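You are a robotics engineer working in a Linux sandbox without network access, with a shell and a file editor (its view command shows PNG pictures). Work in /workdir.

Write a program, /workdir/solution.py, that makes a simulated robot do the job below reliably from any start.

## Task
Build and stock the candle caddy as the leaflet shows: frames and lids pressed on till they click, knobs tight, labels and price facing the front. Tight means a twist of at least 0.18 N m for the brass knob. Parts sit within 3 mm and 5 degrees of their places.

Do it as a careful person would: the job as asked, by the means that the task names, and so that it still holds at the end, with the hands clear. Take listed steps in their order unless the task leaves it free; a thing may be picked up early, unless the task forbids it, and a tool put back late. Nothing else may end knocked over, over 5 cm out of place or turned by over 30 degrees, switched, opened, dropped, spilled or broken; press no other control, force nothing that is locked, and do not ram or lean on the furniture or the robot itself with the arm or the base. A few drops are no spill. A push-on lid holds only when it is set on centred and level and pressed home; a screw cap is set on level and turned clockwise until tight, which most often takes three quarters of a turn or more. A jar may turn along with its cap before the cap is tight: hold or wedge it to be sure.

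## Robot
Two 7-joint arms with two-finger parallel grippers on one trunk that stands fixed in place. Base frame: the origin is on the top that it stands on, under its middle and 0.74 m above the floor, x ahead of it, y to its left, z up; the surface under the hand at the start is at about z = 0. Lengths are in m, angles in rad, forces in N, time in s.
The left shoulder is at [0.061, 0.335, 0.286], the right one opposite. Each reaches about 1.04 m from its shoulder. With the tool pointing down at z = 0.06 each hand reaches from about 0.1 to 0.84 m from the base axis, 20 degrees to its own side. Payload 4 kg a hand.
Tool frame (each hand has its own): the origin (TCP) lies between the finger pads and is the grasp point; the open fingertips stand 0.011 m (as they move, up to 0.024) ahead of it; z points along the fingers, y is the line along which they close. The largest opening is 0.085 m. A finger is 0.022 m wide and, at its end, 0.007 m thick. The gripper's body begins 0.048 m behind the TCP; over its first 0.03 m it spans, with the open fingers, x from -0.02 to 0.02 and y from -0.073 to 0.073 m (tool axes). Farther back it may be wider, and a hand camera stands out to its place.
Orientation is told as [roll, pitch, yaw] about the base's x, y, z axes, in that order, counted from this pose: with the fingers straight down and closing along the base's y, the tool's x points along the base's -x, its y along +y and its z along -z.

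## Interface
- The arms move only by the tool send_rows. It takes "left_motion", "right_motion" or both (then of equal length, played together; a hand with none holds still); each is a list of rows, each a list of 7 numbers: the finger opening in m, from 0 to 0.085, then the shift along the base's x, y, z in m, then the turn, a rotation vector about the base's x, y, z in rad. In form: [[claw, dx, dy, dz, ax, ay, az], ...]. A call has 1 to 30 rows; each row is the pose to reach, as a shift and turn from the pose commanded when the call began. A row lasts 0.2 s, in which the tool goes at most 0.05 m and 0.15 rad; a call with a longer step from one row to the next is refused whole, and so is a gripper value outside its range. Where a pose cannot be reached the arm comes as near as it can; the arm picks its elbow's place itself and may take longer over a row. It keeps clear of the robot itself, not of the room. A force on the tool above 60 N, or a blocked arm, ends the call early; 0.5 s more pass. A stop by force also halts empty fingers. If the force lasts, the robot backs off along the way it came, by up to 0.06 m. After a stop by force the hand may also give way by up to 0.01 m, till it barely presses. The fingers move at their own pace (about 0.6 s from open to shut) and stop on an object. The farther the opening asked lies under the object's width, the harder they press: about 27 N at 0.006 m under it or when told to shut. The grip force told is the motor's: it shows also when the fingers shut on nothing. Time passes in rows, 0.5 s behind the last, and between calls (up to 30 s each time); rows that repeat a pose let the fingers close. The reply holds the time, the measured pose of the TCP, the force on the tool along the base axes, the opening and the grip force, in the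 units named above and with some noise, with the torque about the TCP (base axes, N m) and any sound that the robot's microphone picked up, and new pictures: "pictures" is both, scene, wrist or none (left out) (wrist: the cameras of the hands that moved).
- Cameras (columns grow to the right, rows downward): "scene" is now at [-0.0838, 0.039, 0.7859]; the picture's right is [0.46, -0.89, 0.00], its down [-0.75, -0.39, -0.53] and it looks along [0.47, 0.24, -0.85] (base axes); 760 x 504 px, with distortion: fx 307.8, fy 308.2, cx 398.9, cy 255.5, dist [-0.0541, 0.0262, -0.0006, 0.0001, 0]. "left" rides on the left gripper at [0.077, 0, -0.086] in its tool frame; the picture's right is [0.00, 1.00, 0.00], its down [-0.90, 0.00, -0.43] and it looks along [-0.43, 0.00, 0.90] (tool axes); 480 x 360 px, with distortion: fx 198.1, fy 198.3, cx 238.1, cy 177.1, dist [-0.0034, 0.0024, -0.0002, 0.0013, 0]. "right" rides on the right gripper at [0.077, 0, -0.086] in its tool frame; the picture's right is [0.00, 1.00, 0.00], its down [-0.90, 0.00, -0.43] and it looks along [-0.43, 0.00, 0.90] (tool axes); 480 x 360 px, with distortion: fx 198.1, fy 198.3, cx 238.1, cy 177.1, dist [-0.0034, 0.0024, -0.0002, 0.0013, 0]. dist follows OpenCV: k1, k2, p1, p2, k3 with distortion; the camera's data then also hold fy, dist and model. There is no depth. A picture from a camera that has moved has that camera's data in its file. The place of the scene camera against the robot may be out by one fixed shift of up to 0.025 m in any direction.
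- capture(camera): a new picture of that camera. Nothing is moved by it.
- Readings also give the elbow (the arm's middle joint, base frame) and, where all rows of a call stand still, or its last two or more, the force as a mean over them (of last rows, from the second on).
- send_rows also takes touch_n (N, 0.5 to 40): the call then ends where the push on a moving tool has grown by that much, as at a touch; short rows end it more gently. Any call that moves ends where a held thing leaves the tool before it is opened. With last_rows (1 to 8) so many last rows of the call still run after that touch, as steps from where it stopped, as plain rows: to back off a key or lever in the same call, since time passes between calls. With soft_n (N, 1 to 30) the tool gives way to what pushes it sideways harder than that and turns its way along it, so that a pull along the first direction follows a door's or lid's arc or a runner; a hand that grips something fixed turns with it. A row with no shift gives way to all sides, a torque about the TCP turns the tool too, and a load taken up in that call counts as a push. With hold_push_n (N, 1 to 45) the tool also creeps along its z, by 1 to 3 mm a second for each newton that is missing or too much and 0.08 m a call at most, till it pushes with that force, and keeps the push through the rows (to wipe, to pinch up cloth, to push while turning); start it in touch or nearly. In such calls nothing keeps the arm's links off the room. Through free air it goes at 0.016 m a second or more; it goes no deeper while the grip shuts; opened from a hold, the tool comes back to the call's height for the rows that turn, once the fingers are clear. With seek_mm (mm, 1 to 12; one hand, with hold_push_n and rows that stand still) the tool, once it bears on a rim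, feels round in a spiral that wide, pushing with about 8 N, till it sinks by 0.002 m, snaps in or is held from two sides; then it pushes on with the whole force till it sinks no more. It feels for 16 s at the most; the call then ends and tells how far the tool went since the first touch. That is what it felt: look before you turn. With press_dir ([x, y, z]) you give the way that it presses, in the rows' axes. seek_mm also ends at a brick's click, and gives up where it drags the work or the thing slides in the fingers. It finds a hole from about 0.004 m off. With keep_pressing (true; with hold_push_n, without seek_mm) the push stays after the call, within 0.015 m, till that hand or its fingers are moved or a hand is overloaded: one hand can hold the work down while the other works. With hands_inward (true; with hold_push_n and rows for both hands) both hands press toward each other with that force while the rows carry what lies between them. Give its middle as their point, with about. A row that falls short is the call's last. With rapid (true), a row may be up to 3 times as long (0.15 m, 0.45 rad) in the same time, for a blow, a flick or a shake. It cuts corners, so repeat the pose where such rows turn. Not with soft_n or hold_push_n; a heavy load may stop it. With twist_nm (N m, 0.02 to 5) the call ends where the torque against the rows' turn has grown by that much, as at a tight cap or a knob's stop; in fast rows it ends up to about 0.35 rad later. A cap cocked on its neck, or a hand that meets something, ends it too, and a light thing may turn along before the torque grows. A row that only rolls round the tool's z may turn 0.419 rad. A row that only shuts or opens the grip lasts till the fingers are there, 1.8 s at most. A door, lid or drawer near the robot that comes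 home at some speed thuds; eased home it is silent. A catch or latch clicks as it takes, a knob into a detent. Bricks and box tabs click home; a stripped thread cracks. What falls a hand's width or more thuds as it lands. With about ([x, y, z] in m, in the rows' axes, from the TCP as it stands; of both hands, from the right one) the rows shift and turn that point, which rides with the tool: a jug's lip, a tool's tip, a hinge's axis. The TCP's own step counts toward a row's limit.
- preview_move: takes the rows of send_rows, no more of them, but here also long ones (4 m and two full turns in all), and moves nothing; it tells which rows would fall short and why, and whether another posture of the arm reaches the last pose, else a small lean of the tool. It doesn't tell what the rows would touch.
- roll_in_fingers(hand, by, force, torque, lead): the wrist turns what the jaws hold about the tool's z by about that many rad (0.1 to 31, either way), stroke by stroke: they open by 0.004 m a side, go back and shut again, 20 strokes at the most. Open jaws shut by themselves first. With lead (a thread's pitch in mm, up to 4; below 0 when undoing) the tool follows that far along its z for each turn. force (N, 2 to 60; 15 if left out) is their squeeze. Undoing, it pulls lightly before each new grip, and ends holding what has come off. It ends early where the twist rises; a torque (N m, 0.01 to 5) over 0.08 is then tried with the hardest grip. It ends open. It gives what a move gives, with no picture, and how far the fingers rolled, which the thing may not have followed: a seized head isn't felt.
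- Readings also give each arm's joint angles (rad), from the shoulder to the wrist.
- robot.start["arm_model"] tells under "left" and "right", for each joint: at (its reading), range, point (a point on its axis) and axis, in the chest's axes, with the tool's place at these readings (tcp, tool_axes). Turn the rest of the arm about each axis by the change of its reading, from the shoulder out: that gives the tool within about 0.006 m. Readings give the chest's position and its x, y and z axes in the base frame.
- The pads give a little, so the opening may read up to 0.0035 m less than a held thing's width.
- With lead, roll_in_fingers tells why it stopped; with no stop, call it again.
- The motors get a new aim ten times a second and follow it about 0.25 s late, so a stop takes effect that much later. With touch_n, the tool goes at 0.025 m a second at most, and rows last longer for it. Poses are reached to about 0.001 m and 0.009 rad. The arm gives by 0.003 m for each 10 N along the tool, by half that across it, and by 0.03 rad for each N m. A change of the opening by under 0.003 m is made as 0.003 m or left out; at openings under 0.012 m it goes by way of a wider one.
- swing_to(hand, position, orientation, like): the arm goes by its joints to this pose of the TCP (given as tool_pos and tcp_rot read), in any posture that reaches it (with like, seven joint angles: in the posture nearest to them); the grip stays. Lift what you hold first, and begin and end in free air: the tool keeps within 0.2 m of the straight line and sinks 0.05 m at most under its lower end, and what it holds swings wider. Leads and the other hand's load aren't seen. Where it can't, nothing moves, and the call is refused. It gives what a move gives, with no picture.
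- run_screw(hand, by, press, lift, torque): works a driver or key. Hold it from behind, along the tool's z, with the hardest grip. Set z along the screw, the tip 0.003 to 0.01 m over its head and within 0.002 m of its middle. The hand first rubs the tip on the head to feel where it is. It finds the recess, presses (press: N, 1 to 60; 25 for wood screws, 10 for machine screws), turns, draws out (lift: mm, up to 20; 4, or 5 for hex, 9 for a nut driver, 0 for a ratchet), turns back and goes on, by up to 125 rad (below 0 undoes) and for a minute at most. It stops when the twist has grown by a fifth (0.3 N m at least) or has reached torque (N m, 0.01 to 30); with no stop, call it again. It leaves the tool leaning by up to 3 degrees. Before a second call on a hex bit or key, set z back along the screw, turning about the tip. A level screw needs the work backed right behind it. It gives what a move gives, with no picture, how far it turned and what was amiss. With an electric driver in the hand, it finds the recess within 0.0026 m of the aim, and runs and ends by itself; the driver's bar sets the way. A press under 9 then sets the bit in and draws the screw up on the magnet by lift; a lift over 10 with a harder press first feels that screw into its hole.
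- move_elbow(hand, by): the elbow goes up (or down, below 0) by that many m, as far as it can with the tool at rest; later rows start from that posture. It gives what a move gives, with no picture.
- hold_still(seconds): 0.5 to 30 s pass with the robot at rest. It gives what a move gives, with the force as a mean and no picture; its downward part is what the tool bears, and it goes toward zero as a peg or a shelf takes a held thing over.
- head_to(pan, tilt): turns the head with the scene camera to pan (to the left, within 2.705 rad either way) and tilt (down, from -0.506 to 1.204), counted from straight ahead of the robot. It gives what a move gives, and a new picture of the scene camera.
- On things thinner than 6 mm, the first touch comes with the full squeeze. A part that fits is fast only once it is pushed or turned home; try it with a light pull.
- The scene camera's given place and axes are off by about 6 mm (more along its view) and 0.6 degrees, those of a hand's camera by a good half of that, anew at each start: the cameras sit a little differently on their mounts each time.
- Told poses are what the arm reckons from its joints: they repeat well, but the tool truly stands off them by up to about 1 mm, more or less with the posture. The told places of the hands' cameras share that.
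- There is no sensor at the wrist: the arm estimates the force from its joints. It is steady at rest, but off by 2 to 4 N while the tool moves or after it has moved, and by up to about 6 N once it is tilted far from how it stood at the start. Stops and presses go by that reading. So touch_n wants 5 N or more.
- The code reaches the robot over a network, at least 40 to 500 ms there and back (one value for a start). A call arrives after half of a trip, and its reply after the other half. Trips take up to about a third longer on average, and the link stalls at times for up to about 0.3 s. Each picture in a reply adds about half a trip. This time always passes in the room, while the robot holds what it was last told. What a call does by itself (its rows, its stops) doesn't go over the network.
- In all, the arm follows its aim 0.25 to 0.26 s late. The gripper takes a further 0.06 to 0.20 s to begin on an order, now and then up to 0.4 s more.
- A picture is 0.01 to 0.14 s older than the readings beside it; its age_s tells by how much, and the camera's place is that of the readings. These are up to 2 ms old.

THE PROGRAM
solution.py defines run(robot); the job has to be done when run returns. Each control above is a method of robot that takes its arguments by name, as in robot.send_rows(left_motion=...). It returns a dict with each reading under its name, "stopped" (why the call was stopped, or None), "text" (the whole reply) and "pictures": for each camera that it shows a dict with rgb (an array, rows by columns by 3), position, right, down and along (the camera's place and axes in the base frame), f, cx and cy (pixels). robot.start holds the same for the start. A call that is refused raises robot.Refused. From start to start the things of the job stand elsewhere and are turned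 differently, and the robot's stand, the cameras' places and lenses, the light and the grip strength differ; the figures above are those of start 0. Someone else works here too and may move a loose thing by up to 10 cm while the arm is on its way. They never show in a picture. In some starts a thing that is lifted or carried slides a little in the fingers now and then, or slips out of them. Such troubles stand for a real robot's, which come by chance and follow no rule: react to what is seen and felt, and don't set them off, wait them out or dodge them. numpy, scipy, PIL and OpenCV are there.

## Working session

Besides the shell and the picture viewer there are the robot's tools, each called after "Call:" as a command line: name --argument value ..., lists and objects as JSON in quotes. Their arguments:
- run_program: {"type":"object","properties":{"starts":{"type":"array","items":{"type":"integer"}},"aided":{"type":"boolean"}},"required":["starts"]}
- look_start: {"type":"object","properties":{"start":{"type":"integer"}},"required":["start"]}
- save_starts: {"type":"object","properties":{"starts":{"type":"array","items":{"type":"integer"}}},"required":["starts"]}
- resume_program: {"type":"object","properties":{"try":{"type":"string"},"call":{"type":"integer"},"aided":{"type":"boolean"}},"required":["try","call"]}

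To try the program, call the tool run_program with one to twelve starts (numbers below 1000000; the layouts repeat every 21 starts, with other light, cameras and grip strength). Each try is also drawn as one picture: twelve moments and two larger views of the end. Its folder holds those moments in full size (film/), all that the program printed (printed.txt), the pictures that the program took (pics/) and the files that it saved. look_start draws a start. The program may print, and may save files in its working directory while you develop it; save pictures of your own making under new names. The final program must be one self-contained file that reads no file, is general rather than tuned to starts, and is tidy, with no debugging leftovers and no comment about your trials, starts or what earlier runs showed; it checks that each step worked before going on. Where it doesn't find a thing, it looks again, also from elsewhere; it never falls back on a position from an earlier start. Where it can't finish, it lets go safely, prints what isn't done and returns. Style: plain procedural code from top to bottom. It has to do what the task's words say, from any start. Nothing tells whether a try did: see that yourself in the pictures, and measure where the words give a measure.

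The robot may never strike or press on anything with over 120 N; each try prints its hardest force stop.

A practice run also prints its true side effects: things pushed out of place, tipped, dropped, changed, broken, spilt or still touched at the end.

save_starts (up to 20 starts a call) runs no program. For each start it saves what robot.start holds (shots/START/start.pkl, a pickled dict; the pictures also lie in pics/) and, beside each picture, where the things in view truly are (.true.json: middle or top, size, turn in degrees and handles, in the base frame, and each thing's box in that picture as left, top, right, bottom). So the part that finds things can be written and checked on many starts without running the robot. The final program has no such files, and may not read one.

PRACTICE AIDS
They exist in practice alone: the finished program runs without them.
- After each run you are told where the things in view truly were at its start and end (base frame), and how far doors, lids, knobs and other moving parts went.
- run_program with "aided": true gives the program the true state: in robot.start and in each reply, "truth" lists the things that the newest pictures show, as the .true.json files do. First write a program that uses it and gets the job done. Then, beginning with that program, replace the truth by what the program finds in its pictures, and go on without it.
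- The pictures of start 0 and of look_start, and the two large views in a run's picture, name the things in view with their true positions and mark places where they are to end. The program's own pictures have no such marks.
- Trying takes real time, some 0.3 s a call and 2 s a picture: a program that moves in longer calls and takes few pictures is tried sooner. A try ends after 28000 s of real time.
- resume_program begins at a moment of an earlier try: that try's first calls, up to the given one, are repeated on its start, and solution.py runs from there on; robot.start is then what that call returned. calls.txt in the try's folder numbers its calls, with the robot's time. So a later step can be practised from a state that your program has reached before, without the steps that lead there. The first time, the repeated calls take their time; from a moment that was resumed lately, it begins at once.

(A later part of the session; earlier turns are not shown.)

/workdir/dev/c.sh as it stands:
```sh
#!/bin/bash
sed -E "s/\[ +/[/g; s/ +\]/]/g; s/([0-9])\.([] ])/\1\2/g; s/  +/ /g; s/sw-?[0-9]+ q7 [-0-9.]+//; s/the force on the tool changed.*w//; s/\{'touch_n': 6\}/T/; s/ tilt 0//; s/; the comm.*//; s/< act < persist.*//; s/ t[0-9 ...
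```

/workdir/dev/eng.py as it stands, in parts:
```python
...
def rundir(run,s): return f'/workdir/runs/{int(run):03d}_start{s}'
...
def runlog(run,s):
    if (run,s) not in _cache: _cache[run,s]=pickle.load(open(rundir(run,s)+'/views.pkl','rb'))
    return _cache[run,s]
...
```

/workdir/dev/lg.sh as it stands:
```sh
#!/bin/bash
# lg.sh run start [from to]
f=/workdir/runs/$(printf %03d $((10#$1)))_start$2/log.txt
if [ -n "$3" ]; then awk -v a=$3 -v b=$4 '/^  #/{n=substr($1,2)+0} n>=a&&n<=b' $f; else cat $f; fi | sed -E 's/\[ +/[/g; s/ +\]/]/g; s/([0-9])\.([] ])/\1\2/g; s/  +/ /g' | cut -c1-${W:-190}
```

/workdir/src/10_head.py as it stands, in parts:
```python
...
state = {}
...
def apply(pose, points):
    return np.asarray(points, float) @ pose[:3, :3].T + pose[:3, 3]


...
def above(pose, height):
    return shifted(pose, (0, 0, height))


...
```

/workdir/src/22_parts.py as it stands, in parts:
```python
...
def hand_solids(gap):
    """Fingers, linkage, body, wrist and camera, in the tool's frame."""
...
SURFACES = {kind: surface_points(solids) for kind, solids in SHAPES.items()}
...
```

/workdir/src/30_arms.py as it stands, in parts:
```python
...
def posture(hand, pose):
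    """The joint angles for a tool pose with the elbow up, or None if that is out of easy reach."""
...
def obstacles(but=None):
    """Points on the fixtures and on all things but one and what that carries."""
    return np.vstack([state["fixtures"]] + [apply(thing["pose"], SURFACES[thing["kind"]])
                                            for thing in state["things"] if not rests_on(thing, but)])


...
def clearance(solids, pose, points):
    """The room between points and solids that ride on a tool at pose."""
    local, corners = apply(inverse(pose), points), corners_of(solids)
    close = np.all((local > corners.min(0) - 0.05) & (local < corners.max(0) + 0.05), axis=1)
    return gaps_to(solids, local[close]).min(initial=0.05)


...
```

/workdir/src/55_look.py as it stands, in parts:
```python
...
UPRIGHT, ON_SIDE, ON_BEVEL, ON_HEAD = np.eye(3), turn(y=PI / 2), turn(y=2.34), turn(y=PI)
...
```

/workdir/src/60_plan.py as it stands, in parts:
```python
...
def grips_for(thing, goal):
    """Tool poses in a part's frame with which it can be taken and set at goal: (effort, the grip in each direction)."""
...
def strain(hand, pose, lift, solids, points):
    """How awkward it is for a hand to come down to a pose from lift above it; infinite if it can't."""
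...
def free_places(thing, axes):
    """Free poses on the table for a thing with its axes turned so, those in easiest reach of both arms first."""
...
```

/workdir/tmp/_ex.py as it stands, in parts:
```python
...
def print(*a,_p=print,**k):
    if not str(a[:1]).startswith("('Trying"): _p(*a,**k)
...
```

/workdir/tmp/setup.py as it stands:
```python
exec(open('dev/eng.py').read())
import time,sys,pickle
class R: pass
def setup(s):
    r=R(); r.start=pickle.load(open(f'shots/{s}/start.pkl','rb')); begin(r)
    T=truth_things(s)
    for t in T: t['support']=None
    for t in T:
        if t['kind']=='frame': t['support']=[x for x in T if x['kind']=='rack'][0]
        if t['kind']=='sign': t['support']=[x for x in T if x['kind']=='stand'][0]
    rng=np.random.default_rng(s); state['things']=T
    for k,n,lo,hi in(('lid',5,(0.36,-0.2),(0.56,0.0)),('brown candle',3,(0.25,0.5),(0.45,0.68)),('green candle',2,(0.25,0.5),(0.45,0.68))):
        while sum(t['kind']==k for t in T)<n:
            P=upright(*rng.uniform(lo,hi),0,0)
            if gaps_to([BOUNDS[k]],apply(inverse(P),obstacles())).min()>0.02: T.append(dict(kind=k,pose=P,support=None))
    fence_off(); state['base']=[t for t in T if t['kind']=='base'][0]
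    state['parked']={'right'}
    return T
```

Call:
run_program --starts '[69,76,77,78,79,80,81,82,84,85,86,87]' --aided true

```text
start 69: the program ran to its end; ended at 2244 s after 966 calls; force stops 0; side effects: none; picture: runs/039_start69/film.png
truly, at the start (base frame, m): caddy base middle [0.252, 0.19, 0.018], turned 92.0 degrees; upper tier middle [0.41, 0.184, 0.014], turned 84.0 degrees; wooden handle bar middle [0.147, 0.177, 0.008], turned -88.0 degrees; small brown candle middle [0.281, 0.428, 0.031], turned 132.0 degrees; small green candle middle [0.198, 0.389, 0.031], turned -104.0 degrees; small brown candle middle [0.271, 0.645, 0.031], turned 124.0 degrees; small green candle middle [0.204, 0.461, 0.031], turned 78.0 degrees; chalk price sign middle [0.357, 0.632, 0.023], turned 68.0 degrees; end frame middle [0.119, -0.178, 0.131], turned 97.0 degrees; brass knob middle [0.416, 0.433, 0.012], turned 79.0 degrees; end frame middle [0.108, -0.088, 0.131], turned 97.0 degrees; brass knob middle [0.296, 0.536, 0.012], turned 81.0 degrees; small candle lid middle [0.393, -0.048, 0.009], turned 86.0 degrees; small candle lid middle [0.379, -0.121, 0.009], turned 97.0 degrees; small candle lid middle [0.419, -0.204, 0.009], turned -46.0 degrees; small candle lid middle [0.246, -0.081, 0.009], turned 64.0 degrees
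truly, at the end (base frame, m): caddy base middle [0.252, 0.189, 0.018], turned 92.0 degrees; upper tier middle [0.246, 0.19, 0.142], turned 92.0 degrees; wooden handle bar middle [0.245, 0.189, 0.242], turned 92.0 degrees; small brown candle middle [0.243, 0.275, 0.043], turned 92.0 degrees; small green candle middle [0.245, 0.189, 0.043], turned 92.0 degrees; small brown candle middle [0.248, 0.106, 0.043], turned 91.0 degrees; small green candle middle [0.246, 0.139, 0.162], turned 92.0 degrees; small brown candle middle [0.243, 0.239, 0.162], turned 93.0 degrees; chalk price sign middle [0.303, 0.191, 0.025], turned -88.0 degrees; end frame middle [0.24, 0.334, 0.137], turned 92.0 degrees; brass knob middle [0.249, 0.044, 0.262], turned 130.0 degrees; end frame middle [0.249, 0.044, 0.137], turned 92.0 degrees; brass knob middle [0.24, 0.334, 0.262], turned 11.0 degrees; small candle lid middle [0.245, 0.189, 0.077], turned 121.0 degrees; small candle lid middle [0.243, 0.275, 0.077], turned 100.0 degrees; small candle lid middle [0.243, 0.239, 0.196], turned -18.0 degrees
FAILED ['price sign']

start 76: the program ran to its end; ended at 1652 s after 756 calls; force stops 0; side effects: none; picture: runs/039_start76/film.png
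truly, at the start (base frame, m): caddy base middle [0.288, 0.211, 0.018], turned -81.0 degrees; upper tier middle [0.463, 0.222, 0.014], turned 83.0 degrees; wooden handle bar middle [0.157, 0.223, 0.008], turned 83.0 degrees; small brown candle middle [0.324, 0.483, 0.031], turned 157.0 degrees; small green candle middle [0.336, 0.577, 0.031], turned 42.0 degrees; small brown candle middle [0.336, 0.659, 0.031], turned 117.0 degrees; small green candle middle [0.192, 0.519, 0.031], turned 56.0 degrees; chalk price sign middle [0.458, 0.686, 0.023], turned 95.0 degrees; end frame middle [0.194, -0.128, 0.131], turned 86.0 degrees; brass knob middle [0.467, 0.488, 0.012], turned 86.0 degrees; end frame middle [0.2, -0.038, 0.131], turned 86.0 degrees; brass knob middle [0.427, 0.581, 0.012], turned 7.0 degrees; small candle lid middle [0.438, 0.017, 0.009], turned 88.0 degrees; small candle lid middle [0.443, -0.063, 0.009], turned 102.0 degrees; small candle lid middle [0.375, -0.188, 0.009], turned 148.0 degrees; small candle lid middle [0.342, -0.04, 0.009], turned 93.0 degrees
truly, at the end (base frame, m): caddy base middle [0.288, 0.211, 0.018], turned -81.0 degrees; upper tier middle [0.295, 0.211, 0.142], turned 99.0 degrees; wooden handle bar middle [0.295, 0.212, 0.242], turned 99.0 degrees; small brown candle middle [0.282, 0.297, 0.043], turned -81.0 degrees; small green candle middle [0.295, 0.212, 0.043], turned -81.0 degrees; small brown candle middle [0.304, 0.162, 0.162], turned -81.0 degrees; small green candle middle [0.288, 0.259, 0.162], turned -81.0 degrees; small brown candle middle [0.309, 0.128, 0.043], turned -81.0 degrees; chalk price sign middle [0.238, 0.203, 0.025], turned -82.0 degrees; end frame middle [0.318, 0.068, 0.137], turned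 99.0 degrees; brass knob middle [0.272, 0.355, 0.262], turned 56.0 degrees; end frame middle [0.272, 0.355, 0.137], turned 99.0 degrees; brass knob middle [0.318, 0.068, 0.262], turned -3.0 degrees; small candle lid middle [0.282, 0.297, 0.077], turned 163.0 degrees; small candle lid middle [0.309, 0.128, 0.077], turned 110.0 degrees; small candle lid middle [0.304, 0.162, 0.196], turned 180.0 degrees
FAILED []

start 77: the program ran to its end; ended at 1859 s after 831 calls; force stops 0; side effects: none; picture: runs/039_start77/film.png
truly, at the start (base frame, m): caddy base middle [0.322, 0.238, 0.018], turned 92.0 degrees; upper tier middle [0.494, 0.296, 0.014], turned 82.0 degrees; wooden handle bar middle [0.203, 0.291, 0.008], turned 99.0 degrees; small brown candle middle [0.396, 0.493, 0.031], turned 101.0 degrees; small green candle middle [0.386, 0.578, 0.031], turned 44.0 degrees; small brown candle middle [0.394, 0.7, 0.031], turned 121.0 degrees; small green candle middle [0.255, 0.516, 0.031], turned -36.0 degrees; chalk price sign middle [0.545, 0.684, 0.023], turned 90.0 degrees; end frame middle [0.176, -0.079, 0.131], turned 113.0 degrees; brass knob middle [0.498, 0.5, 0.012], turned 123.0 degrees; end frame middle [0.141, 0.004, 0.131], turned 113.0 degrees; brass knob middle [0.524, 0.562, 0.012], turned 91.0 degrees; small candle lid middle [0.519, 0.085, 0.009], turned 59.0 degrees; small candle lid middle [0.519, -0.044, 0.009], turned 91.0 degrees; small candle lid middle [0.501, -0.124, 0.009], turned 125.0 degrees; small candle lid middle [0.318, -0.077, 0.009], turned 12.0 degrees
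truly, at the end (base frame, m): caddy base middle [0.321, 0.238, 0.018], turned 92.0 degrees; upper tier middle [0.315, 0.237, 0.142], turned 92.0 degrees; wooden handle bar middle [0.313, 0.237, 0.242], turned 92.0 degrees; small brown candle middle [0.316, 0.152, 0.043], turned 92.0 degrees; small green candle middle [0.315, 0.187, 0.162], turned 92.0 degrees; small brown candle middle [0.313, 0.287, 0.162], turned 92.0 degrees; small green candle middle [0.316, 0.237, 0.043], turned 92.0 degrees; small brown candle middle [0.313, 0.323, 0.043], turned 92.0 degrees; chalk price sign middle [0.371, 0.24, 0.025], turned 91.0 degrees; end frame middle [0.31, 0.383, 0.137], turned -88.0 degrees; brass knob middle [0.318, 0.093, 0.262], turned 109.0 degrees; end frame middle [0.318, 0.093, 0.137], turned 92.0 degrees; brass knob middle [0.31, 0.383, 0.262], turned 76.0 degrees; small candle lid middle [0.316, 0.237, 0.077], turned 60.0 degrees; small candle lid middle [0.315, 0.187, 0.196], turned 115.0 degrees; small candle lid middle [0.313, 0.287, 0.196], turned 169.0 degrees
FAILED []

start 78: the program ran to its end; ended at 1988 s after 901 calls; force stops 0; side effects: none; picture: runs/039_start78/film.png
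truly, at the start (base frame, m): caddy base middle [0.393, 0.266, 0.018], turned 95.0 degrees; upper tier middle [0.559, 0.29, 0.014], turned 95.0 degrees; wooden handle bar middle [0.229, 0.248, 0.008], turned 90.0 degrees; small brown candle middle [0.429, 0.477, 0.031], turned 128.0 degrees; small green candle middle [0.437, 0.58, 0.031], turned 58.0 degrees; small brown candle middle [0.45, 0.661, 0.031], turned -164.0 degrees; small green candle middle [0.201, 0.483, 0.031], turned 90.0 degrees; small brown candle middle [0.281, 0.627, 0.031], turned 166.0 degrees; chalk price sign middle [0.558, 0.618, 0.023], turned 66.0 degrees; end frame middle [0.292, -0.143, 0.131], turned 100.0 degrees; brass knob middle [0.496, 0.509, 0.012], turned 102.0 degrees; end frame middle [0.277, -0.054, 0.131], turned 100.0 degrees; brass knob middle [0.582, 0.514, 0.012], turned -14.0 degrees; small candle lid middle [0.572, 0.019, 0.009], turned 87.0 degrees; small candle lid middle [0.542, -0.053, 0.009], turned 72.0 degrees; small candle lid middle [0.463, -0.216, 0.009], turned 61.0 degrees
truly, at the end (base frame, m): caddy base middle [0.393, 0.266, 0.018], turned 95.0 degrees; upper tier middle [0.387, 0.265, 0.142], turned 95.0 degrees; wooden handle bar middle [0.386, 0.266, 0.242], turned 95.0 degrees; small brown candle middle [0.395, 0.18, 0.043], turned 95.0 degrees; small green candle middle [0.386, 0.264, 0.043], turned 97.0 degrees; small brown candle middle [0.382, 0.314, 0.162], turned 95.0 degrees; small green candle middle [0.392, 0.216, 0.162], turned 94.0 degrees; small brown candle middle [0.378, 0.351, 0.043], turned 95.0 degrees; chalk price sign middle [0.443, 0.271, 0.025], turned 96.0 degrees; end frame middle [0.373, 0.41, 0.137], turned 96.0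 degrees; brass knob middle [0.399, 0.121, 0.262], turned 121.0 degrees; end frame middle [0.399, 0.121, 0.137], turned 95.0 degrees; brass knob middle [0.373, 0.41, 0.262], turned 7.0 degrees; small candle lid middle [0.386, 0.264, 0.077], turned 115.0 degrees; small candle lid middle [0.392, 0.216, 0.196], turned -160.0 degrees; small candle lid middle [0.382, 0.314, 0.196], turned 111.0 degrees
FAILED []

start 79: the program ran to its end; ended at 1799 s after 811 calls; force stops 0; side effects: none; picture: runs/039_start79/film.png
truly, at the start (base frame, m): caddy base middle [0.433, 0.224, 0.018], turned 82.0 degrees; upper tier middle [0.577, 0.223, 0.014], turned 95.0 degrees; wooden handle bar middle [0.248, 0.312, 0.008], turned 93.0 degrees; small brown candle middle [0.455, 0.434, 0.031], turned 126.0 degrees; small green candle middle [0.445, 0.536, 0.031], turned 57.0 degrees; small brown candle middle [0.457, 0.694, 0.031], turned 100.0 degrees; small green candle middle [0.325, 0.465, 0.031], turned 70.0 degrees; small brown candle middle [0.38, 0.639, 0.031], turned 73.0 degrees; chalk price sign middle [0.561, 0.624, 0.023], turned 72.0 degrees; end frame middle [0.287, -0.088, 0.131], turned 130.0 degrees; brass knob middle [0.528, 0.513, 0.012], turned 111.0 degrees; end frame middle [0.23, -0.019, 0.131], turned 130.0 degrees; brass knob middle [0.584, 0.455, 0.012], turned -16.0 degrees; small candle lid middle [0.575, 0.014, 0.009], turned 78.0 degrees; small candle lid middle [0.562, -0.063, 0.009], turned 104.0 degrees; small candle lid middle [0.539, -0.173, 0.009], turned 100.0 degrees
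truly, at the end (base frame, m): caddy base middle [0.433, 0.224, 0.018], turned 82.0 degrees; upper tier middle [0.426, 0.226, 0.142], turned 82.0 degrees; wooden handle bar middle [0.427, 0.225, 0.242], turned 82.0 degrees; small brown candle middle [0.415, 0.14, 0.043], turned 83.0 degrees; small green candle middle [0.418, 0.177, 0.162], turned 82.0 degrees; small brown candle middle [0.432, 0.276, 0.162], turned 84.0 degrees; small green candle middle [0.426, 0.224, 0.043], turned 81.0 degrees; small brown candle middle [0.438, 0.307, 0.043], turned 82.0 degrees; chalk price sign middle [0.483, 0.217, 0.025], turned 81.0 degrees; end frame middle [0.446, 0.369, 0.137], turned -98.0 degrees; brass knob middle [0.446, 0.369, 0.262], turned 86.0 degrees; end frame middle [0.405, 0.081, 0.137], turned 82.0 degrees; brass knob middle [0.405, 0.081, 0.262], turned -88.0 degrees; small candle lid middle [0.426, 0.224, 0.077], turned 92.0 degrees; small candle lid middle [0.418, 0.177, 0.196], turned 119.0 degrees; small candle lid middle [0.432, 0.276, 0.196], turned 138.0 degrees
FAILED []

start 80: the program ran to its end; ended at 1829 s after 739 calls; force stops 0; side effects: none; picture: runs/039_start80/film.png
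truly, at the start (base frame, m): caddy base middle [0.41, 0.238, 0.018], turned 94.0 degrees; upper tier middle [0.569, 0.303, 0.014], turned -91.0 degrees; wooden handle bar middle [0.254, 0.232, 0.008], turned 83.0 degrees; small brown candle middle [0.438, 0.45, 0.031], turned 138.0 degrees; small green candle middle [0.459, 0.548, 0.031], turned 22.0 degrees; small brown candle middle [0.367, 0.699, 0.031], turned 146.0 degrees; small green candle middle [0.313, 0.466, 0.031], turned 26.0 degrees; small brown candle middle [0.37, 0.615, 0.031], turned 135.0 degrees; chalk price sign middle [0.459, 0.722, 0.023], turned 66.0 degrees; end frame middle [0.319, -0.126, 0.131], turned 95.0 degrees; brass knob middle [0.526, 0.492, 0.012], turned 99.0 degrees; end frame middle [0.311, -0.036, 0.131], turned 95.0 degrees; brass knob middle [0.577, 0.516, 0.012], turned -3.0 degrees; small candle lid middle [0.582, 0.015, 0.009], turned 95.0 degrees; small candle lid middle [0.53, -0.081, 0.009], turned 90.0 degrees; small candle lid middle [0.532, -0.165, 0.009], turned 123.0 degrees
truly, at the end (base frame, m): caddy base middle [0.411, 0.238, 0.018], turned 94.0 degrees; upper tier middle [0.405, 0.237, 0.142], turned -85.0 degrees; wooden handle bar middle [0.405, 0.237, 0.242], turned 95.0 degrees; small brown candle middle [0.41, 0.152, 0.043], turned 95.0 degrees; small green candle middle [0.408, 0.187, 0.162], turned 95.0 degrees; small brown candle middle [0.401, 0.286, 0.162], turned 94.0 degrees; small green candle middle [0.403, 0.237, 0.043], turned 95.0 degrees; small brown candle middle [0.398, 0.322, 0.043], turned 94.0 degrees; chalk price sign middle [0.461, 0.242, 0.025], turned 94.0 degrees; end frame middle [0.392, 0.382, 0.137], turned 95.0 degrees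; brass knob middle [0.415, 0.093, 0.262], turned 18.0 degrees; end frame middle [0.415, 0.093, 0.137], turned 94.0 degrees; brass knob middle [0.392, 0.382, 0.262], turned 121.0 degrees; small candle lid middle [0.403, 0.237, 0.077], turned 121.0 degrees; small candle lid middle [0.408, 0.187, 0.196], turned 117.0 degrees; small candle lid middle [0.401, 0.286, 0.196], turned 142.0 degrees
FAILED []

start 81: the program ran to its end; ended at 2583 s after 1008 calls; force stops 0; side effects: none; picture: runs/039_start81/film.png
truly, at the start (base frame, m): caddy base middle [0.355, 0.26, 0.018], turned -82.0 degrees; upper tier middle [0.492, 0.376, 0.014], turned 92.0 degrees; wooden handle bar middle [0.189, 0.257, 0.008], turned -69.0 degrees; small brown candle middle [0.346, 0.498, 0.031], turned 40.0 degrees; small green candle middle [0.335, 0.586, 0.031], turned -2.0 degrees; small brown candle middle [0.342, 0.691, 0.031], turned 103.0 degrees; small green candle middle [0.194, 0.49, 0.031], turned 174.0 degrees; chalk price sign middle [0.473, 0.667, 0.023], turned 90.0 degrees; end frame middle [0.162, -0.057, 0.131], turned 85.0 degrees; brass knob middle [0.423, 0.464, 0.012], turned 97.0 degrees; end frame middle [0.17, 0.033, 0.131], turned 85.0 degrees; brass knob middle [0.408, 0.581, 0.012], turned 52.0 degrees; small candle lid middle [0.485, 0.033, 0.009], turned 76.0 degrees; small candle lid middle [0.482, -0.056, 0.009], turned 83.0 degrees; small candle lid middle [0.433, -0.144, 0.009], turned 62.0 degrees; small candle lid middle [0.297, -0.01, 0.009], turned 121.0 degrees
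truly, at the end (base frame, m): caddy base middle [0.355, 0.26, 0.018], turned -82.0 degrees; upper tier middle [0.363, 0.261, 0.142], turned 98.0 degrees; wooden handle bar middle [0.362, 0.262, 0.242], turned -82.0 degrees; small brown candle middle [0.349, 0.345, 0.043], turned -82.0 degrees; small green candle middle [0.363, 0.263, 0.043], turned -82.0 degrees; small brown candle middle [0.37, 0.213, 0.162], turned -82.0 degrees; small green candle middle [0.356, 0.31, 0.162], turned -81.0 degrees; small brown candle middle [0.373, 0.177, 0.043], turned -80.0 degrees; chalk price sign middle [0.305, 0.254, 0.025], turned -82.0 degrees; end frame middle [0.383, 0.118, 0.137], turned 98.0 degrees; brass knob middle [0.342, 0.405, 0.262], turned 91.0 degrees; end frame middle [0.342, 0.405, 0.137], turned 98.0 degrees; brass knob middle [0.383, 0.118, 0.262], turned 42.0 degrees; small candle lid middle [0.349, 0.345, 0.077], turned -48.0 degrees; small candle lid middle [0.356, 0.31, 0.196], turned 119.0 degrees; small candle lid middle [0.433, -0.144, 0.009], turned 62.0 degrees
FAILED ['middle lower lid', 'right lower lid']

start 82: the program ran to its end; ended at 2354 s after 1222 calls; force stops 0; side effects: none; picture: runs/039_start82/film.png
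truly, at the start (base frame, m): caddy base middle [0.299, 0.249, 0.018], turned 93.0 degrees; upper tier middle [0.436, 0.251, 0.014], turned 83.0 degrees; wooden handle bar middle [0.169, 0.209, 0.008], turned 96.0 degrees; small brown candle middle [0.307, 0.479, 0.031], turned 136.0 degrees; small green candle middle [0.329, 0.578, 0.031], turned 49.0 degrees; small brown candle middle [0.331, 0.671, 0.031], turned 105.0 degrees; small green candle middle [0.23, 0.478, 0.031], turned 78.0 degrees; small brown candle middle [0.239, 0.608, 0.031], turned 141.0 degrees; chalk price sign middle [0.461, 0.625, 0.023], turned 93.0 degrees; end frame middle [0.162, -0.121, 0.131], turned 92.0 degrees; brass knob middle [0.485, 0.477, 0.012], turned -40.0 degrees; end frame middle [0.16, -0.031, 0.131], turned 92.0 degrees; brass knob middle [0.472, 0.537, 0.012], turned 56.0 degrees; small candle lid middle [0.439, 0.041, 0.009], turned -2.0 degrees; small candle lid middle [0.44, -0.063, 0.009], turned -145.0 degrees; small candle lid middle [0.341, -0.206, 0.009], turned 88.0 degrees
truly, at the end (base frame, m): caddy base middle [0.299, 0.248, 0.018], turned 93.0 degrees; upper tier middle [0.292, 0.249, 0.142], turned 93.0 degrees; wooden handle bar middle [0.292, 0.249, 0.242], turned 93.0 degrees; small brown candle middle [0.296, 0.163, 0.043], turned 93.0 degrees; small green candle middle [0.293, 0.199, 0.162], turned 93.0 degrees; small brown candle middle [0.29, 0.298, 0.162], turned 93.0 degrees; small green candle middle [0.291, 0.249, 0.043], turned 94.0 degrees; small brown candle middle [0.287, 0.332, 0.043], turned 94.0 degrees; chalk price sign middle [0.35, 0.25, 0.025], turned 93.0 degrees; end frame middle [0.284, 0.393, 0.137], turned -88.0 degrees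; brass knob middle [0.267, 0.211, 0.025], turned -134.0 degrees; end frame middle [0.3, 0.103, 0.137], turned 93.0 degrees; brass knob middle [0.284, 0.393, 0.262], turned 30.0 degrees; small candle lid middle [0.291, 0.249, 0.077], turned 22.0 degrees; small candle lid middle [0.293, 0.199, 0.196], turned -120.0 degrees; small candle lid middle [0.29, 0.298, 0.196], turned 136.0 degrees
FAILED ['left knob']

start 84: the program ran to its end; ended at 1909 s after 865 calls; force stops 0; side effects: none; picture: runs/039_start84/film.png
truly, at the start (base frame, m): caddy base middle [0.374, 0.226, 0.018], turned 86.0 degrees; upper tier middle [0.513, 0.259, 0.014], turned 91.0 degrees; wooden handle bar middle [0.18, 0.222, 0.008], turned -94.0 degrees; small brown candle middle [0.438, 0.478, 0.031], turned 98.0 degrees; small green candle middle [0.421, 0.565, 0.031], turned 43.0 degrees; small brown candle middle [0.344, 0.687, 0.031], turned 103.0 degrees; small green candle middle [0.281, 0.519, 0.031], turned 104.0 degrees; small brown candle middle [0.243, 0.618, 0.031], turned 174.0 degrees; chalk price sign middle [0.553, 0.686, 0.023], turned 111.0 degrees; end frame middle [0.278, -0.141, 0.131], turned 82.0 degrees; brass knob middle [0.571, 0.471, 0.012], turned 115.0 degrees; end frame middle [0.29, -0.052, 0.131], turned 82.0 degrees; brass knob middle [0.544, 0.552, 0.012], turned 101.0 degrees; small candle lid middle [0.564, 0.027, 0.009], turned 107.0 degrees; small candle lid middle [0.528, -0.05, 0.009], turned 111.0 degrees; small candle lid middle [0.563, -0.187, 0.009], turned 86.0 degrees
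truly, at the end (base frame, m): caddy base middle [0.374, 0.225, 0.018], turned 86.0 degrees; upper tier middle [0.367, 0.225, 0.142], turned 86.0 degrees; wooden handle bar middle [0.367, 0.226, 0.242], turned -94.0 degrees; small brown candle middle [0.36, 0.142, 0.043], turned 86.0 degrees; small green candle middle [0.363, 0.176, 0.162], turned 87.0 degrees; small brown candle middle [0.37, 0.275, 0.162], turned 86.0 degrees; small green candle middle [0.367, 0.226, 0.043], turned 85.0 degrees; small brown candle middle [0.375, 0.312, 0.043], turned 87.0 degrees; chalk price sign middle [0.424, 0.222, 0.025], turned 86.0 degrees; end frame middle [0.378, 0.371, 0.137], turned 86.0 degrees; brass knob middle [0.357, 0.081, 0.262], turned 42.0 degrees; end frame middle [0.357, 0.081, 0.137], turned 86.0 degrees; brass knob middle [0.378, 0.371, 0.262], turned 99.0 degrees; small candle lid middle [0.367, 0.226, 0.077], turned 102.0 degrees; small candle lid middle [0.375, 0.312, 0.077], turned 152.0 degrees; small candle lid middle [0.37, 0.274, 0.196], turned 124.0 degrees
FAILED []

start 85: the program ran to its end; ended at 2216 s after 998 calls; force stops 0; side effects: none; picture: runs/039_start85/film.png
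truly, at the start (base frame, m): caddy base middle [0.306, 0.222, 0.018], turned -107.0 degrees; upper tier middle [0.479, 0.245, 0.014], turned 79.0 degrees; wooden handle bar middle [0.12, 0.095, 0.008], turned -101.0 degrees; small brown candle middle [0.388, 0.476, 0.031], turned 98.0 degrees; small green candle middle [0.392, 0.562, 0.031], turned 48.0 degrees; small brown candle middle [0.293, 0.683, 0.031], turned 28.0 degrees; small green candle middle [0.219, 0.52, 0.031], turned 104.0 degrees; small brown candle middle [0.287, 0.604, 0.031], turned 55.0 degrees; chalk price sign middle [0.496, 0.702, 0.023], turned 67.0 degrees; end frame middle [0.268, -0.124, 0.131], turned 78.0 degrees; brass knob middle [0.466, 0.438, 0.012], turned 106.0 degrees; end frame middle [0.286, -0.036, 0.131], turned 78.0 degrees; brass knob middle [0.542, 0.539, 0.012], turned 88.0 degrees; small candle lid middle [0.508, 0.001, 0.009], turned 86.0 degrees; small candle lid middle [0.523, -0.076, 0.009], turned -48.0 degrees; small candle lid middle [0.484, -0.155, 0.009], turned 96.0 degrees
truly, at the end (base frame, m): caddy base middle [0.304, 0.22, 0.018], turned -107.0 degrees; upper tier middle [0.31, 0.217, 0.142], turned 73.0 degrees; wooden handle bar middle [0.31, 0.217, 0.243], turned -107.0 degrees; small brown candle middle [0.336, 0.3, 0.043], turned -109.0 degrees; small green candle middle [0.311, 0.22, 0.043], turned -107.0 degrees; small brown candle middle [0.296, 0.169, 0.163], turned -109.0 degrees; small green candle middle [0.325, 0.264, 0.163], turned -108.0 degrees; small brown candle middle [0.285, 0.137, 0.043], turned -106.0 degrees; chalk price sign middle [0.256, 0.235, 0.025], turned -107.0 degrees; end frame middle [0.268, 0.079, 0.137],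 turned 73.0 degrees; brass knob middle [0.352, 0.355, 0.263], turned 73.0 degrees; end frame middle [0.353, 0.356, 0.138], turned 73.0 degrees; brass knob middle [0.268, 0.079, 0.262], turned 14.0 degrees; small candle lid middle [0.311, 0.22, 0.077], turned 91.0 degrees; small candle lid middle [0.325, 0.264, 0.197], turned 90.0 degrees; small candle lid middle [0.296, 0.169, 0.196], turned 117.0 degrees
FAILED []

start 86: the program ran to its end; ended at 1650 s after 675 calls; force stops 0; side effects: none; picture: runs/039_start86/film.png
truly, at the start (base frame, m): caddy base middle [0.37, 0.21, 0.018], turned 89.0 degrees; upper tier middle [0.569, 0.286, 0.014], turned 85.0 degrees; wooden handle bar middle [0.232, 0.249, 0.008], turned 100.0 degrees; small brown candle middle [0.453, 0.446, 0.031], turned 102.0 degrees; small green candle middle [0.441, 0.56, 0.031], turned 41.0 degrees; small brown candle middle [0.431, 0.647, 0.031], turned -88.0 degrees; small green candle middle [0.35, 0.534, 0.031], turned 163.0 degrees; small brown candle middle [0.348, 0.608, 0.031], turned 89.0 degrees; chalk price sign middle [0.543, 0.654, 0.023], turned 130.0 degrees; end frame middle [0.234, -0.144, 0.131], turned 98.0 degrees; brass knob middle [0.578, 0.512, 0.012], turned 88.0 degrees; end frame middle [0.221, -0.055, 0.131], turned 98.0 degrees; brass knob middle [0.588, 0.567, 0.012], turned 116.0 degrees; small candle lid middle [0.535, 0.045, 0.009], turned 59.0 degrees; small candle lid middle [0.562, -0.068, 0.009], turned 74.0 degrees; small candle lid middle [0.467, -0.22, 0.009], turned 57.0 degrees
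truly, at the end (base frame, m): caddy base middle [0.37, 0.21, 0.018], turned 89.0 degrees; upper tier middle [0.363, 0.21, 0.142], turned 89.0 degrees; wooden handle bar middle [0.362, 0.21, 0.242], turned 89.0 degrees; small brown candle middle [0.363, 0.125, 0.043], turned 90.0 degrees; small green candle middle [0.362, 0.16, 0.162], turned 89.0 degrees; small brown candle middle [0.364, 0.295, 0.043], turned 89.0 degrees; small green candle middle [0.298, 0.567, 0.023], turned 48.0 degrees; small brown candle middle [0.362, 0.26, 0.162], turned 90.0 degrees; chalk price sign middle [0.42, 0.209, 0.025], turned 89.0 degrees; end frame middle [0.365, 0.355, 0.137], turned 89.0 degrees; brass knob middle [0.36, 0.065, 0.262], turned 46.0 degrees; end frame middle [0.36, 0.065, 0.137], turned 89.0 degrees; brass knob middle [0.365, 0.355, 0.262], turned -130.0 degrees; small candle lid middle [0.364, 0.295, 0.077], turned 80.0 degrees; small candle lid middle [0.362, 0.26, 0.196], turned 97.0 degrees; small candle lid middle [0.467, -0.22, 0.009], turned 57.0 degrees
FAILED ['middle lower candle']

start 87: the program ran to its end; ended at 1622 s after 683 calls; force stops 0; side effects: none; picture: runs/039_start87/film.png
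truly, at the start (base frame, m): caddy base middle [0.39, 0.274, 0.018], turned 90.0 degrees; upper tier middle [0.568, 0.233, 0.014], turned 93.0 degrees; wooden handle bar middle [0.266, 0.256, 0.008], turned -101.0 degrees; small brown candle middle [0.432, 0.488, 0.031], turned -16.0 degrees; small green candle middle [0.418, 0.569, 0.031], turned 30.0 degrees; small brown candle middle [0.368, 0.7, 0.031], turned 99.0 degrees; small green candle middle [0.305, 0.525, 0.031], turned 80.0 degrees; small brown candle middle [0.329, 0.617, 0.031], turned 148.0 degrees; chalk price sign middle [0.459, 0.672, 0.023], turned 126.0 degrees; end frame middle [0.257, -0.073, 0.131], turned 124.0 degrees; brass knob middle [0.567, 0.521, 0.012], turned 87.0 degrees; end frame middle [0.206, 0.001, 0.131], turned 124.0 degrees; brass knob middle [0.543, 0.463, 0.012], turned 86.0 degrees; small candle lid middle [0.528, 0.015, 0.009], turned 76.0 degrees; small candle lid middle [0.551, -0.068, 0.009], turned 93.0 degrees; small candle lid middle [0.525, -0.167, 0.009], turned -58.0 degrees
truly, at the end (base frame, m): caddy base middle [0.39, 0.273, 0.018], turned 90.0 degrees; upper tier middle [0.384, 0.274, 0.142], turned 90.0 degrees; wooden handle bar middle [0.382, 0.272, 0.242], turned -91.0 degrees; small brown candle middle [0.383, 0.188, 0.043], turned 90.0 degrees; small green candle middle [0.384, 0.224, 0.162], turned 89.0 degrees; small brown candle middle [0.384, 0.325, 0.162], turned 90.0 degrees; small green candle middle [0.383, 0.273, 0.043], turned 90.0 degrees; small brown candle middle [0.271, 0.62, 0.024], turned 96.0 degrees; chalk price sign middle [0.441, 0.273, 0.025], turned 90.0 degrees; end frame middle [0.383, 0.418, 0.137], turned -90.0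 degrees; brass knob middle [0.383, 0.418, 0.262], turned 68.0 degrees; end frame middle [0.382, 0.128, 0.137], turned 90.0 degrees; brass knob middle [0.382, 0.128, 0.262], turned 21.0 degrees; small candle lid middle [0.383, 0.273, 0.077], turned 98.0 degrees; small candle lid middle [0.384, 0.224, 0.196], turned 114.0 degrees; small candle lid middle [0.525, -0.167, 0.009], turned -58.0 degrees
FAILED ['right lower candle']
```

```bash
cd /workdir; for s in 69 76 77 78 79 80 81 82 84 85 86 87; do echo "== $s: $(grep '>>> DROP' runs/039_start$s/log.txt | awk '{k=$3; if($4=="candle"){k="candle";m=$5}else m=$4; printf "%s:%s ", k, substr(m,1,1)}')"; grep -E 'MISHAP|FAILED|CRASH' runs/039_start$s/log.txt | grep -v 'slipped out' | sed -E "s/.*MISHAP \(.//; s/.,\) call ([0-9]+).*/ @\1/" | awk '{c=$NF; $NF=""; if(!($0 in n)){o[++k]=$0; f[$0]=c}; n[$0]++} END{for(i=1;i<=k;i++) printf "    %s x%d %s\n", substr(o[i],1,90), n[o[i]], f[o[i]]}'; done
```

```text
== 69: lid:l lid:l knob:l sign:c 
    the candle does not stand true  x1 @359
    the sign is nowhere to be seen  x1 @960
    no hand can bring the sign to its place  x10 @964
    >>> FAILED price sign no hand can bring the sign to its  x1 place
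== 76: candle:l candle:l tier:l candle:l lid:l 
    the green candle has shifted in the fingers  x2 @136
== 77: lid:l tier:l candle:l lid:l knob:l sign:l 
    the fingers have missed the lid  x1 @165
    the lid is not where it was  x1 @168
== 78: candle:l lid:l lid:l lid:c knob:l knob:l sign:l 
== 79: candle:l candle:l lid:l lid:l tier:l sign:l 
    the brown candle is not where it was  x1 @552
== 80: candle:l tier:l candle:l lid:l sign:l 
    the brown candle is not where it was  x1 @93
== 81: candle:l lid:l lid:l tier:l lid:l sign:l 
    the brown candle has shifted in the fingers  x3 @146
    the left hand fell short  x23 @355
    >>> FAILED middle lower lid the left hand fell  x1 short
    >>> FAILED right lower lid the left hand fell  x1 short
== 82: lid:l knob:c knob:l 
    the knob is nowhere to be seen  x11 @546
    >>> FAILED left knob the knob is nowhere to be  x1 seen
== 84: lid:c tier:l candle:l lid:l knob:l knob:l sign:l 
    the brown candle is not where it was  x1 @151
== 85: candle:l lid:c tier:l lid:l lid:l knob:c sign:c 
    the knob does not go into its place  x1 @831
== 86: candle:l candle:c lid:l tier:l candle:l 
    no hand can bring the green candle to its place  x11 @177
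    >>> FAILED middle lower candle no hand can bring the green candle to its  x1 place
== 87: candle:l lid:l knob:l sign:l 
    no hand can bring the brown candle to its place  x11 @169
    >>> FAILED right lower candle no hand can bring the brown candle to its  x1 place
```

```bash
cd /workdir; dev/lg.sh 39 86 160 180 | grep -v ' plan ' | dev/c.sh | head -30; dev/lg.sh 39 86 177 177 | grep ' plan ' | sed -E 's/[0-9.]+s$//' | awk '{print $NF=="" ? "" : $0}' | sort | uniq -c | sort -rn | head -5; echo; dev/lg.sh 39 87 150 170 | grep -v ' plan ' | dev/c.sh | head -30; echo;  dev/lg.sh 39 81 325 372 | grep -v ' plan ' | dev/c.sh | head -60
```

```text
 #161 l 1 p[349.6 535.1 141.7] F[0 1 1] gap40.0  J-0.3,0.5
!!! MISHAP ('the green candle has slipped out',) call 161 travel < set_down < bring < install 
 #163 l 3 p[349.2 534.9 191.7] F[2 1 3] gap40.0  J-0.2,0.5
 - search
 #164 l 5 p[375.3 596 307.5] F[0 1 2] gap40.0  J-0.3,0.5
 fit@166 green candle NONE q0.00 n0 x21 moved [0 0 0] [0 0 0] at [349.5 534.3 0] ERR 51.5 -32.7 8.0 yaw 114.8 tilt 90
 - examine green candle 2 [312.9 540.8 23.4] [-132 90 0]
 #167 l 8 p[305.1 595.6 138.1] F[0 0 2] gap40.0  J-0.6,0.5
 #170 l 19 p[293.9 564.1 143.6] F[0 0 2] gap40.0  J0.1,1.1
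 #171 l move_elbow {'by': 0.2} p[293.9 564.1 143.6] F[1 2 3] gap40.0  J-0.3,0.6
 TEXT ['left hand out of reach, approached as far as the arm can: row 1']
 #174 l 21 p[329.2 568.8 143.4] F[-0 1 1] gap40.0  J-0.7,-0.0
 #175 l 14 p[316.4 539.4 139.2] F[1 1 2] gap40.0  J-0.6,-0.3
 examined@177 (1, 0) q0.50 n139 | (0, 0) q0.11 n28 -> [319.9 548.2 23.4] [-137.1 90 0] 29s
 TRUE middle err [-1 2.5 0.4] tilt 90 yaw 48.0
 - stand_up
 - stopover
!!! MISHAP ('no hand can bring the green candle to its place',) call 177 stopover < stand_up < take_up < bring < install 
 - stand_up
 - stopover
!!! MISHAP ('no hand can bring the green candle to its place',) call 177 stopover < stand_up < take_up < bring < install 
 - stand_up
 - stopover
!!! MISHAP ('no hand can bring the green candle to its place',) call 177 stopover < stand_up < take_up < bring < install 
 - stand_up
 - stopover
!!! MISHAP ('no hand can bring the green candle to its place',) call 177 stopover < stand_up < take_up < bring < install 
 - stand_up
 - stopover
!!! MISHAP ('no hand can bring the green candle to its place',) call 177 stopover < stand_up < take_up < bring < install 

 #150 l 2 p[328.6 616.2 76.1] F[2 -1 -3] gap46.7  J-0.5,0.4
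>>> DROP brown candle lift 0.42 [328.4 615.8 24.3] [-0 0 147.2]
 #151 l 1 p[328.6 616.2 76.6] F[2 -0 -1] gap53.1  J-0.5,0.4
 #153 l 1 p[328.7 616.2 76.6] F[2 -1 -1] gap46.4  J-0.5,0.4
>>> still held
 - set_down
 #154 l 14 p[341 595.9 163.8] F[1 -1 -1] gap39.2  J-0.4,0.5 STOP the held thing left the tool
!!! MISHAP ('the brown candle has slipped out',) call 154 follow < travel < set_down < bring < install 
 #156 l 3 p[340.9 596.2 213.9] F[0 -1 -0] gap39.2  J-0.4,0.5
 - search
 #157 l 5 p[387.4 643.5 308.9] F[1 -0 0] gap39.2  J-0.5,0.5
 fit@159 brown candle NONE q0.00 n0 x21 moved [0 0 0] [0 0 0] at [340.9 595.8 0] ERR 69.9 -24.2 10.0 yaw 46.6 tilt 90
 - examine brown candle 6 [296 624 0] [0 0 0]
 #160 l 8 p[319.9 648.4 147] F[1 -1 1] gap39.2  J-0.6,0.4
 #163 l 18 p[297 623.3 152.2] F[3 0 -0] gap39.2  J-0.2,1.0
 #166 l 21 p[305.8 604.1 152.1] F[3 0 0] gap39.2  J-0.5,0.4
 #167 l 13 p[308.4 592.1 147.2] F[1 0 1] gap39.2  J-0.5,0.1
 examined@169 (0, 0) q0.07 n19 | (1, 0) q0.52 n133 -> [301.6 622.8 23.4] [173.4 90 0] 35s
 TRUE middle err [-0.4 -0.7 -0.6] tilt 90 yaw 96.0
 - stand_up
 - stopover
!!! MISHAP ('no hand can bring the brown candle to its place',) call 169 stopover < stand_up < take_up < bring < install 
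 - stand_up
 - stopover
!!! MISHAP ('no hand can bring the brown candle to its place',) call 169 stopover < stand_up < take_up < bring < install 
 - stand_up
 - stopover
!!! MISHAP ('no hand can bring the brown candle to its place',) call 169 stopover < stand_up < take_up < bring < install 
 - stand_up
 - stopover

 #325 l 11 p[363.9 261.3 129.8] F[-2 -1 0] gap48.7  J0.7,0.6
 fit@327 lid HELD q1.00 n77 x1 moved [0.3 -0.7 -0.6] [26 -26 0] at [364.1 261.8 104.4] ERR 0.1 -0.2 1.4 yaw 0.0 tilt 2
 fit@327 green candle q0.91 n20 x5 moved [-0.9 0.2 0] [0 -0 -0] at [363.6 261.6 11.7] ERR -0.4 -0.4 -0.3 yaw -2.9
 #328 l 3 T p[363.1 261.9 104] F[2 -4 1] gap48.7  J0.6,0.5
 #329 l 14 T p[363.2 261.7 95.2] F[-1 -0 0] gap48.7  J0.6,0.5 STOP 
 - let_go
 #330 l 1 p[363.2 261.7 95.1] F[-1 -0 -0] gap64.3  J0.6,0.5
 #331 l 4 p[363.3 261.9 165] F[0 -2 -2] gap64.3  J0.7,0.6
 - inspect
 fit@333 lid q0.97 n37 x2 moved [-0.1 -1.4 0] [-0 0 0] at [362.2 261.5 68.2] ERR -1.8 -0.5 -1.8 yaw 0.0
 - press_lid
 #334 l 1 p[363.1 262 165] F[0 -2 -1] gap0.0  J0.7,0.6
 #335 l 4 T p[361.6 262.6 113.8] F[-1 -2 -0] gap0.0  J0.6,0.5
 #336 l 10 {'hold_push_n': 24} p[362.1 262 108.8] F[-5 -2 24] gap0.0  J0.6,0.5 HEARD snap
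 #337 l 3 p[361 263 150.5] F[-0 -2 -3] gap0.0  J0.7,0.6
 - true_up
 - find_front
 #338 l 21 p[351.6 260.9 156.5] F[1 -2 -1] gap0.0  J0.5,0.1
 #339 l 8 p[347.1 261.1 156.5] F[1 -2 -2] gap0.0  J0.3,-0.0
 fit@341 green candle q0.91 n77 x21 moved [-0.8 -0.3 -0] [0 -0 0] at [363.2 262.4 11.7] ERR -0.8 0.4 -0.3 yaw -2.9
 front@341 True turned 3.2 off camera -9 ERR -0.8 0.4 -0.3 yaw 0.3
 fit@341 base q0.92 n359 x5 moved [-0.7 0.4 -0] [-0 -0 -0] at [361.7 261.3 -0] ERR -0.2 0.4 -0.0 yaw -0.0
 fit@341 green candle q0.88 n74 x5 moved [0.5 -0.4 0] [0 0 -0] at [363.1 262.6 11.7] ERR -0.9 0.6 -0.3 yaw 0.3
 #342 l 21 p[358.3 261.3 164.9] F[-0 -2 -2] gap65.3  J0.5,0.3
 #343 l 8 p[363 262.2 165.2] F[-2 -1 -0] gap65.3  J0.6,0.5
 #344 l 5 T p[362.7 262 94.3] F[-2 -3 0] gap65.3  J0.5,0.4
 #345 l 1 p[362.8 262.4 94.7] F[-2 -3 1] gap48.7  J0.5,0.4
 #346 l 1 p[361.7 262.8 94.9] F[-1 -2 -0] gap48.7  J0.5,0.4
 #347 l 1 p[361.6 263.3 94.8] F[-1 -2 2] gap48.7  J0.5,0.4
 #348 l 1 p[361.5 263.2 93.9] F[-0 -2 1] gap64.3  J0.5,0.4
 #349 l 4 p[360.7 263.4 165] F[0 -2 -2] gap64.3  J0.6,0.5
 - find_front
 #350 l 21 p[348.7 261.3 164.9] F[1 -1 -1] gap64.3  J0.4,0.1
 #351 l 7 p[344.7 260.7 156.2] F[-0 -2 -0] gap64.3  J0.3,-0.0
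 fit@353 green candle q0.95 n91 x1 moved [-2.2 0.4 0] [-0 0 -0] at [361.8 263.5 11.7] ERR -1.2 0.5 -0.3 yaw -0.0
 front@353 True turned 1.2 off camera -9 ERR -1.2 0.5 -0.3 yaw 1.2
 fit@353 base q0.93 n361 x1 moved [0 -0.3 -0] [-0 -0 0] at [361.5 261.3 -0] ERR -0.5 0.3 -0.0 yaw -0.0
 fit@353 green candle q0.94 n89 x1 moved [-0.1 0.3 0] [-0 0 -0] at [361.8 263.6 11.7] ERR -1.2 0.6 -0.3 yaw 1.2
 #354 l 21 T p[353.7 261.6 156.5] F[2 -2 -2] gap64.3  J-0.5,-2.3
 TEXT ['left hand out of reach, approached as far as the arm can: row 15 (row 15: joint 6, 7 at its end (1 is at the shoulder); short by 0.002 m and 0
 #355 l 6 p[350.9 262.5 156.2] F[0 -3 -1] gap64.3  J-0.6,-2.1
!!! MISHAP ('the left hand fell short',) call 355 follow < lower < true_up < install 
 - true_up
 - find_front
 #356 l 6 p[350.3 262.4 380.2] F[0 -4 -2] gap64.3  J-0.7,-2.4
 #357 l swing_to p[352.4 261.9 379.9] F[-0 0 -2] gap64.3  J-0.0,-0.2
 #358 l 21 p[345.9 263.2 380.1] F[2 -2 -3] gap64.3  J0.1,-0.2
 #359 l 10 p[344.5 263.6 156.6] F[-0 -1 -1] gap64.3  J0.2,-0.1
 fit@361 green candle q0.96 n93 x1 moved [0.1 -0 0] [0 0 -0] at [361.8 263.4 11.7] ERR -1.2 0.4 -0.3 yaw 1.2
 front@361 True turned -0.2 off camera -9 ERR -1.2 0.4 -0.3 yaw 1.0
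 fit@361 base q0.94 n364 x1 moved [0.1 0 -0] [-0 0 0] at [361.5 261.1 -0] ERR -0.4 0.2 -0.0 yaw -0.0
 fit@361 green candle q0.96 n93 x1 moved [-0.1 -0 0] [0 0 -0] at [361.8 263.4 11.7] ERR -1.2 0.4 -0.3 yaw 1.0
 #362 l 21 T p[354.1 263.4 157.1] F[1 -2 -0] gap64.3  J-0.5,-2.3
 TEXT ['left hand out of reach, approached as far as the arm can: row 15 (row 15: joint 6, 7 at its end (1 is at the shoulder); short by 0.001 m and 0
 #363 l 5 p[350.9 262.8 156.4] F[-1 -3 0] gap64.3  J-0.7,-2.1
!!! MISHAP ('the left hand fell short',) call 363 follow < lower < true_up < install 
 - true_up
 - find_front
 #364 l 6 p[350.2 263.2 379.8] F[-2 -2 -2] gap64.3  J-0.7,-2.4
 #365 l swing_to p[352.5 262.1 380.1] F[1 -4 -2] gap64.3  J-0.0,-0.3
```

```bash
cd /workdir; cat > tmp/t3.py <<'E'
exec(open('tmp/setup.py').read())
def load(run,s,c):
    setup(s%21); V,H=runlog(run,s); h=[h for h in H if 'guesses' in h and h['call']>=c][0]
    st=pickle.load(open(sorted(glob.glob(rundir(run,s)+'/states/*.pkl'))[0],'rb'))[0]
    state.update({k:st[k] for k in('fixtures','table','open')})
    state['things']=h['full']; t=h['full'][h['index']]; t['pose']=h['result']; t['support']=None
    state['base']=[x for x in state['things'] if x['kind']=='base'][0]; points=obstacles(); state.update(stops=[],tall=points[(points[:,2]>0.2)&(points[:,0]>0.15)])
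    return t
if __name__=='__main__':
  ims=[]
  for s,c in ((86,177),(87,169)):
    t=load(39,s,c)
    print(s,'upright places',len(list(free_places(t,UPRIGHT))),'lying',len(list(free_places(t,t['pose'][:3,:3]))))
    sol=hand_solids(0.063)
    for e,grips in grips_for(t,t['pose']):
        for g in grips:
            P=t['pose']@g
            if P[2,2]<-0.5 and abs(P[2,1])<0.1: print(round(e,2),P[:3,2].round(2),posture('left',P) is not None,posture('left',above(P,0.06)) is not None,round(clearance(sol,P,obstacles(t)),4),round(float(strain('left',P,0.06,sol,obstacles(t))),2))
    im=np.full((520,420,3),255,np.uint8)
    for p in obstacles(t): cv2.circle(im,(int(p[0]*600),int((0.85-p[1])*480)),1,(0,0,int(min(255,p[2]*2000))),-1)
    for p in apply(t['pose'],SURFACES[t['kind']]): cv2.circle(im,(int(p[0]*600),int((0.85-p[1])*480)),1,(0,200,0),-1)
    ims.append(im)
  cv2.imwrite('tmp/o.png',np.hstack(ims))
E
python3 tmp/t3.py | awk 'NR<=34 || /places/'
```

```text
86 upright places 48 lying 46
1.61 [-0.59  0.54 -0.6 ] False True -0.0125 inf
1.17 [-0.52  0.48 -0.71] False True -0.0142 inf
0.8 [-0.44  0.41 -0.8 ] True True -0.0139 inf
0.49 [-0.35  0.33 -0.88] True True -0.0132 inf
0.25 [-0.26  0.24 -0.94] True True -0.0107 inf
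0.09 [-0.16  0.15 -0.98] True True -0.0086 inf
0.01 [-0.05  0.05 -1.  ] True True -0.01 inf
0.01 [ 0.05 -0.05 -1.  ] True True -0.0165 inf
0.09 [ 0.16 -0.14 -0.98] True True -0.0249 inf
0.25 [ 0.26 -0.24 -0.94] True True -0.0245 inf
0.49 [ 0.35 -0.33 -0.88] True True -0.022 inf
0.8 [ 0.44 -0.41 -0.8 ] True True -0.027 inf
1.17 [ 0.52 -0.48 -0.71] True True -0.0437 inf
1.6 [ 0.59 -0.54 -0.6 ] False True -0.0268 inf
1.6 [ 0.59 -0.54 -0.6 ] False True -0.0268 inf
1.17 [ 0.52 -0.48 -0.71] False True -0.0437 inf
0.8 [ 0.44 -0.41 -0.8 ] True True -0.027 inf
0.49 [ 0.35 -0.33 -0.88] True True -0.0191 inf
0.25 [ 0.26 -0.24 -0.94] True True -0.0148 inf
0.09 [ 0.16 -0.14 -0.98] True True -0.0122 inf
0.01 [ 0.05 -0.05 -1.  ] True True -0.0109 inf
0.01 [-0.05  0.05 -1.  ] True True -0.01 inf
0.09 [-0.16  0.15 -0.98] True True -0.0086 inf
0.25 [-0.26  0.24 -0.94] True True -0.0107 inf
0.49 [-0.35  0.33 -0.88] True True -0.0132 inf
0.8 [-0.44  0.41 -0.8 ] True True -0.0139 inf
1.17 [-0.52  0.48 -0.71] True True -0.0142 inf
1.61 [-0.59  0.54 -0.6 ] True True -0.0125 inf
87 upright places 14 lying 10
1.61 [-0.8  -0.09 -0.6 ] False True -0.0005 inf
1.17 [-0.7  -0.08 -0.71] True True -0.0005 inf
0.8 [-0.6  -0.07 -0.8 ] True True -0.0005 inf
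0.49 [-0.48 -0.05 -0.88] True True -0.0005 inf
```

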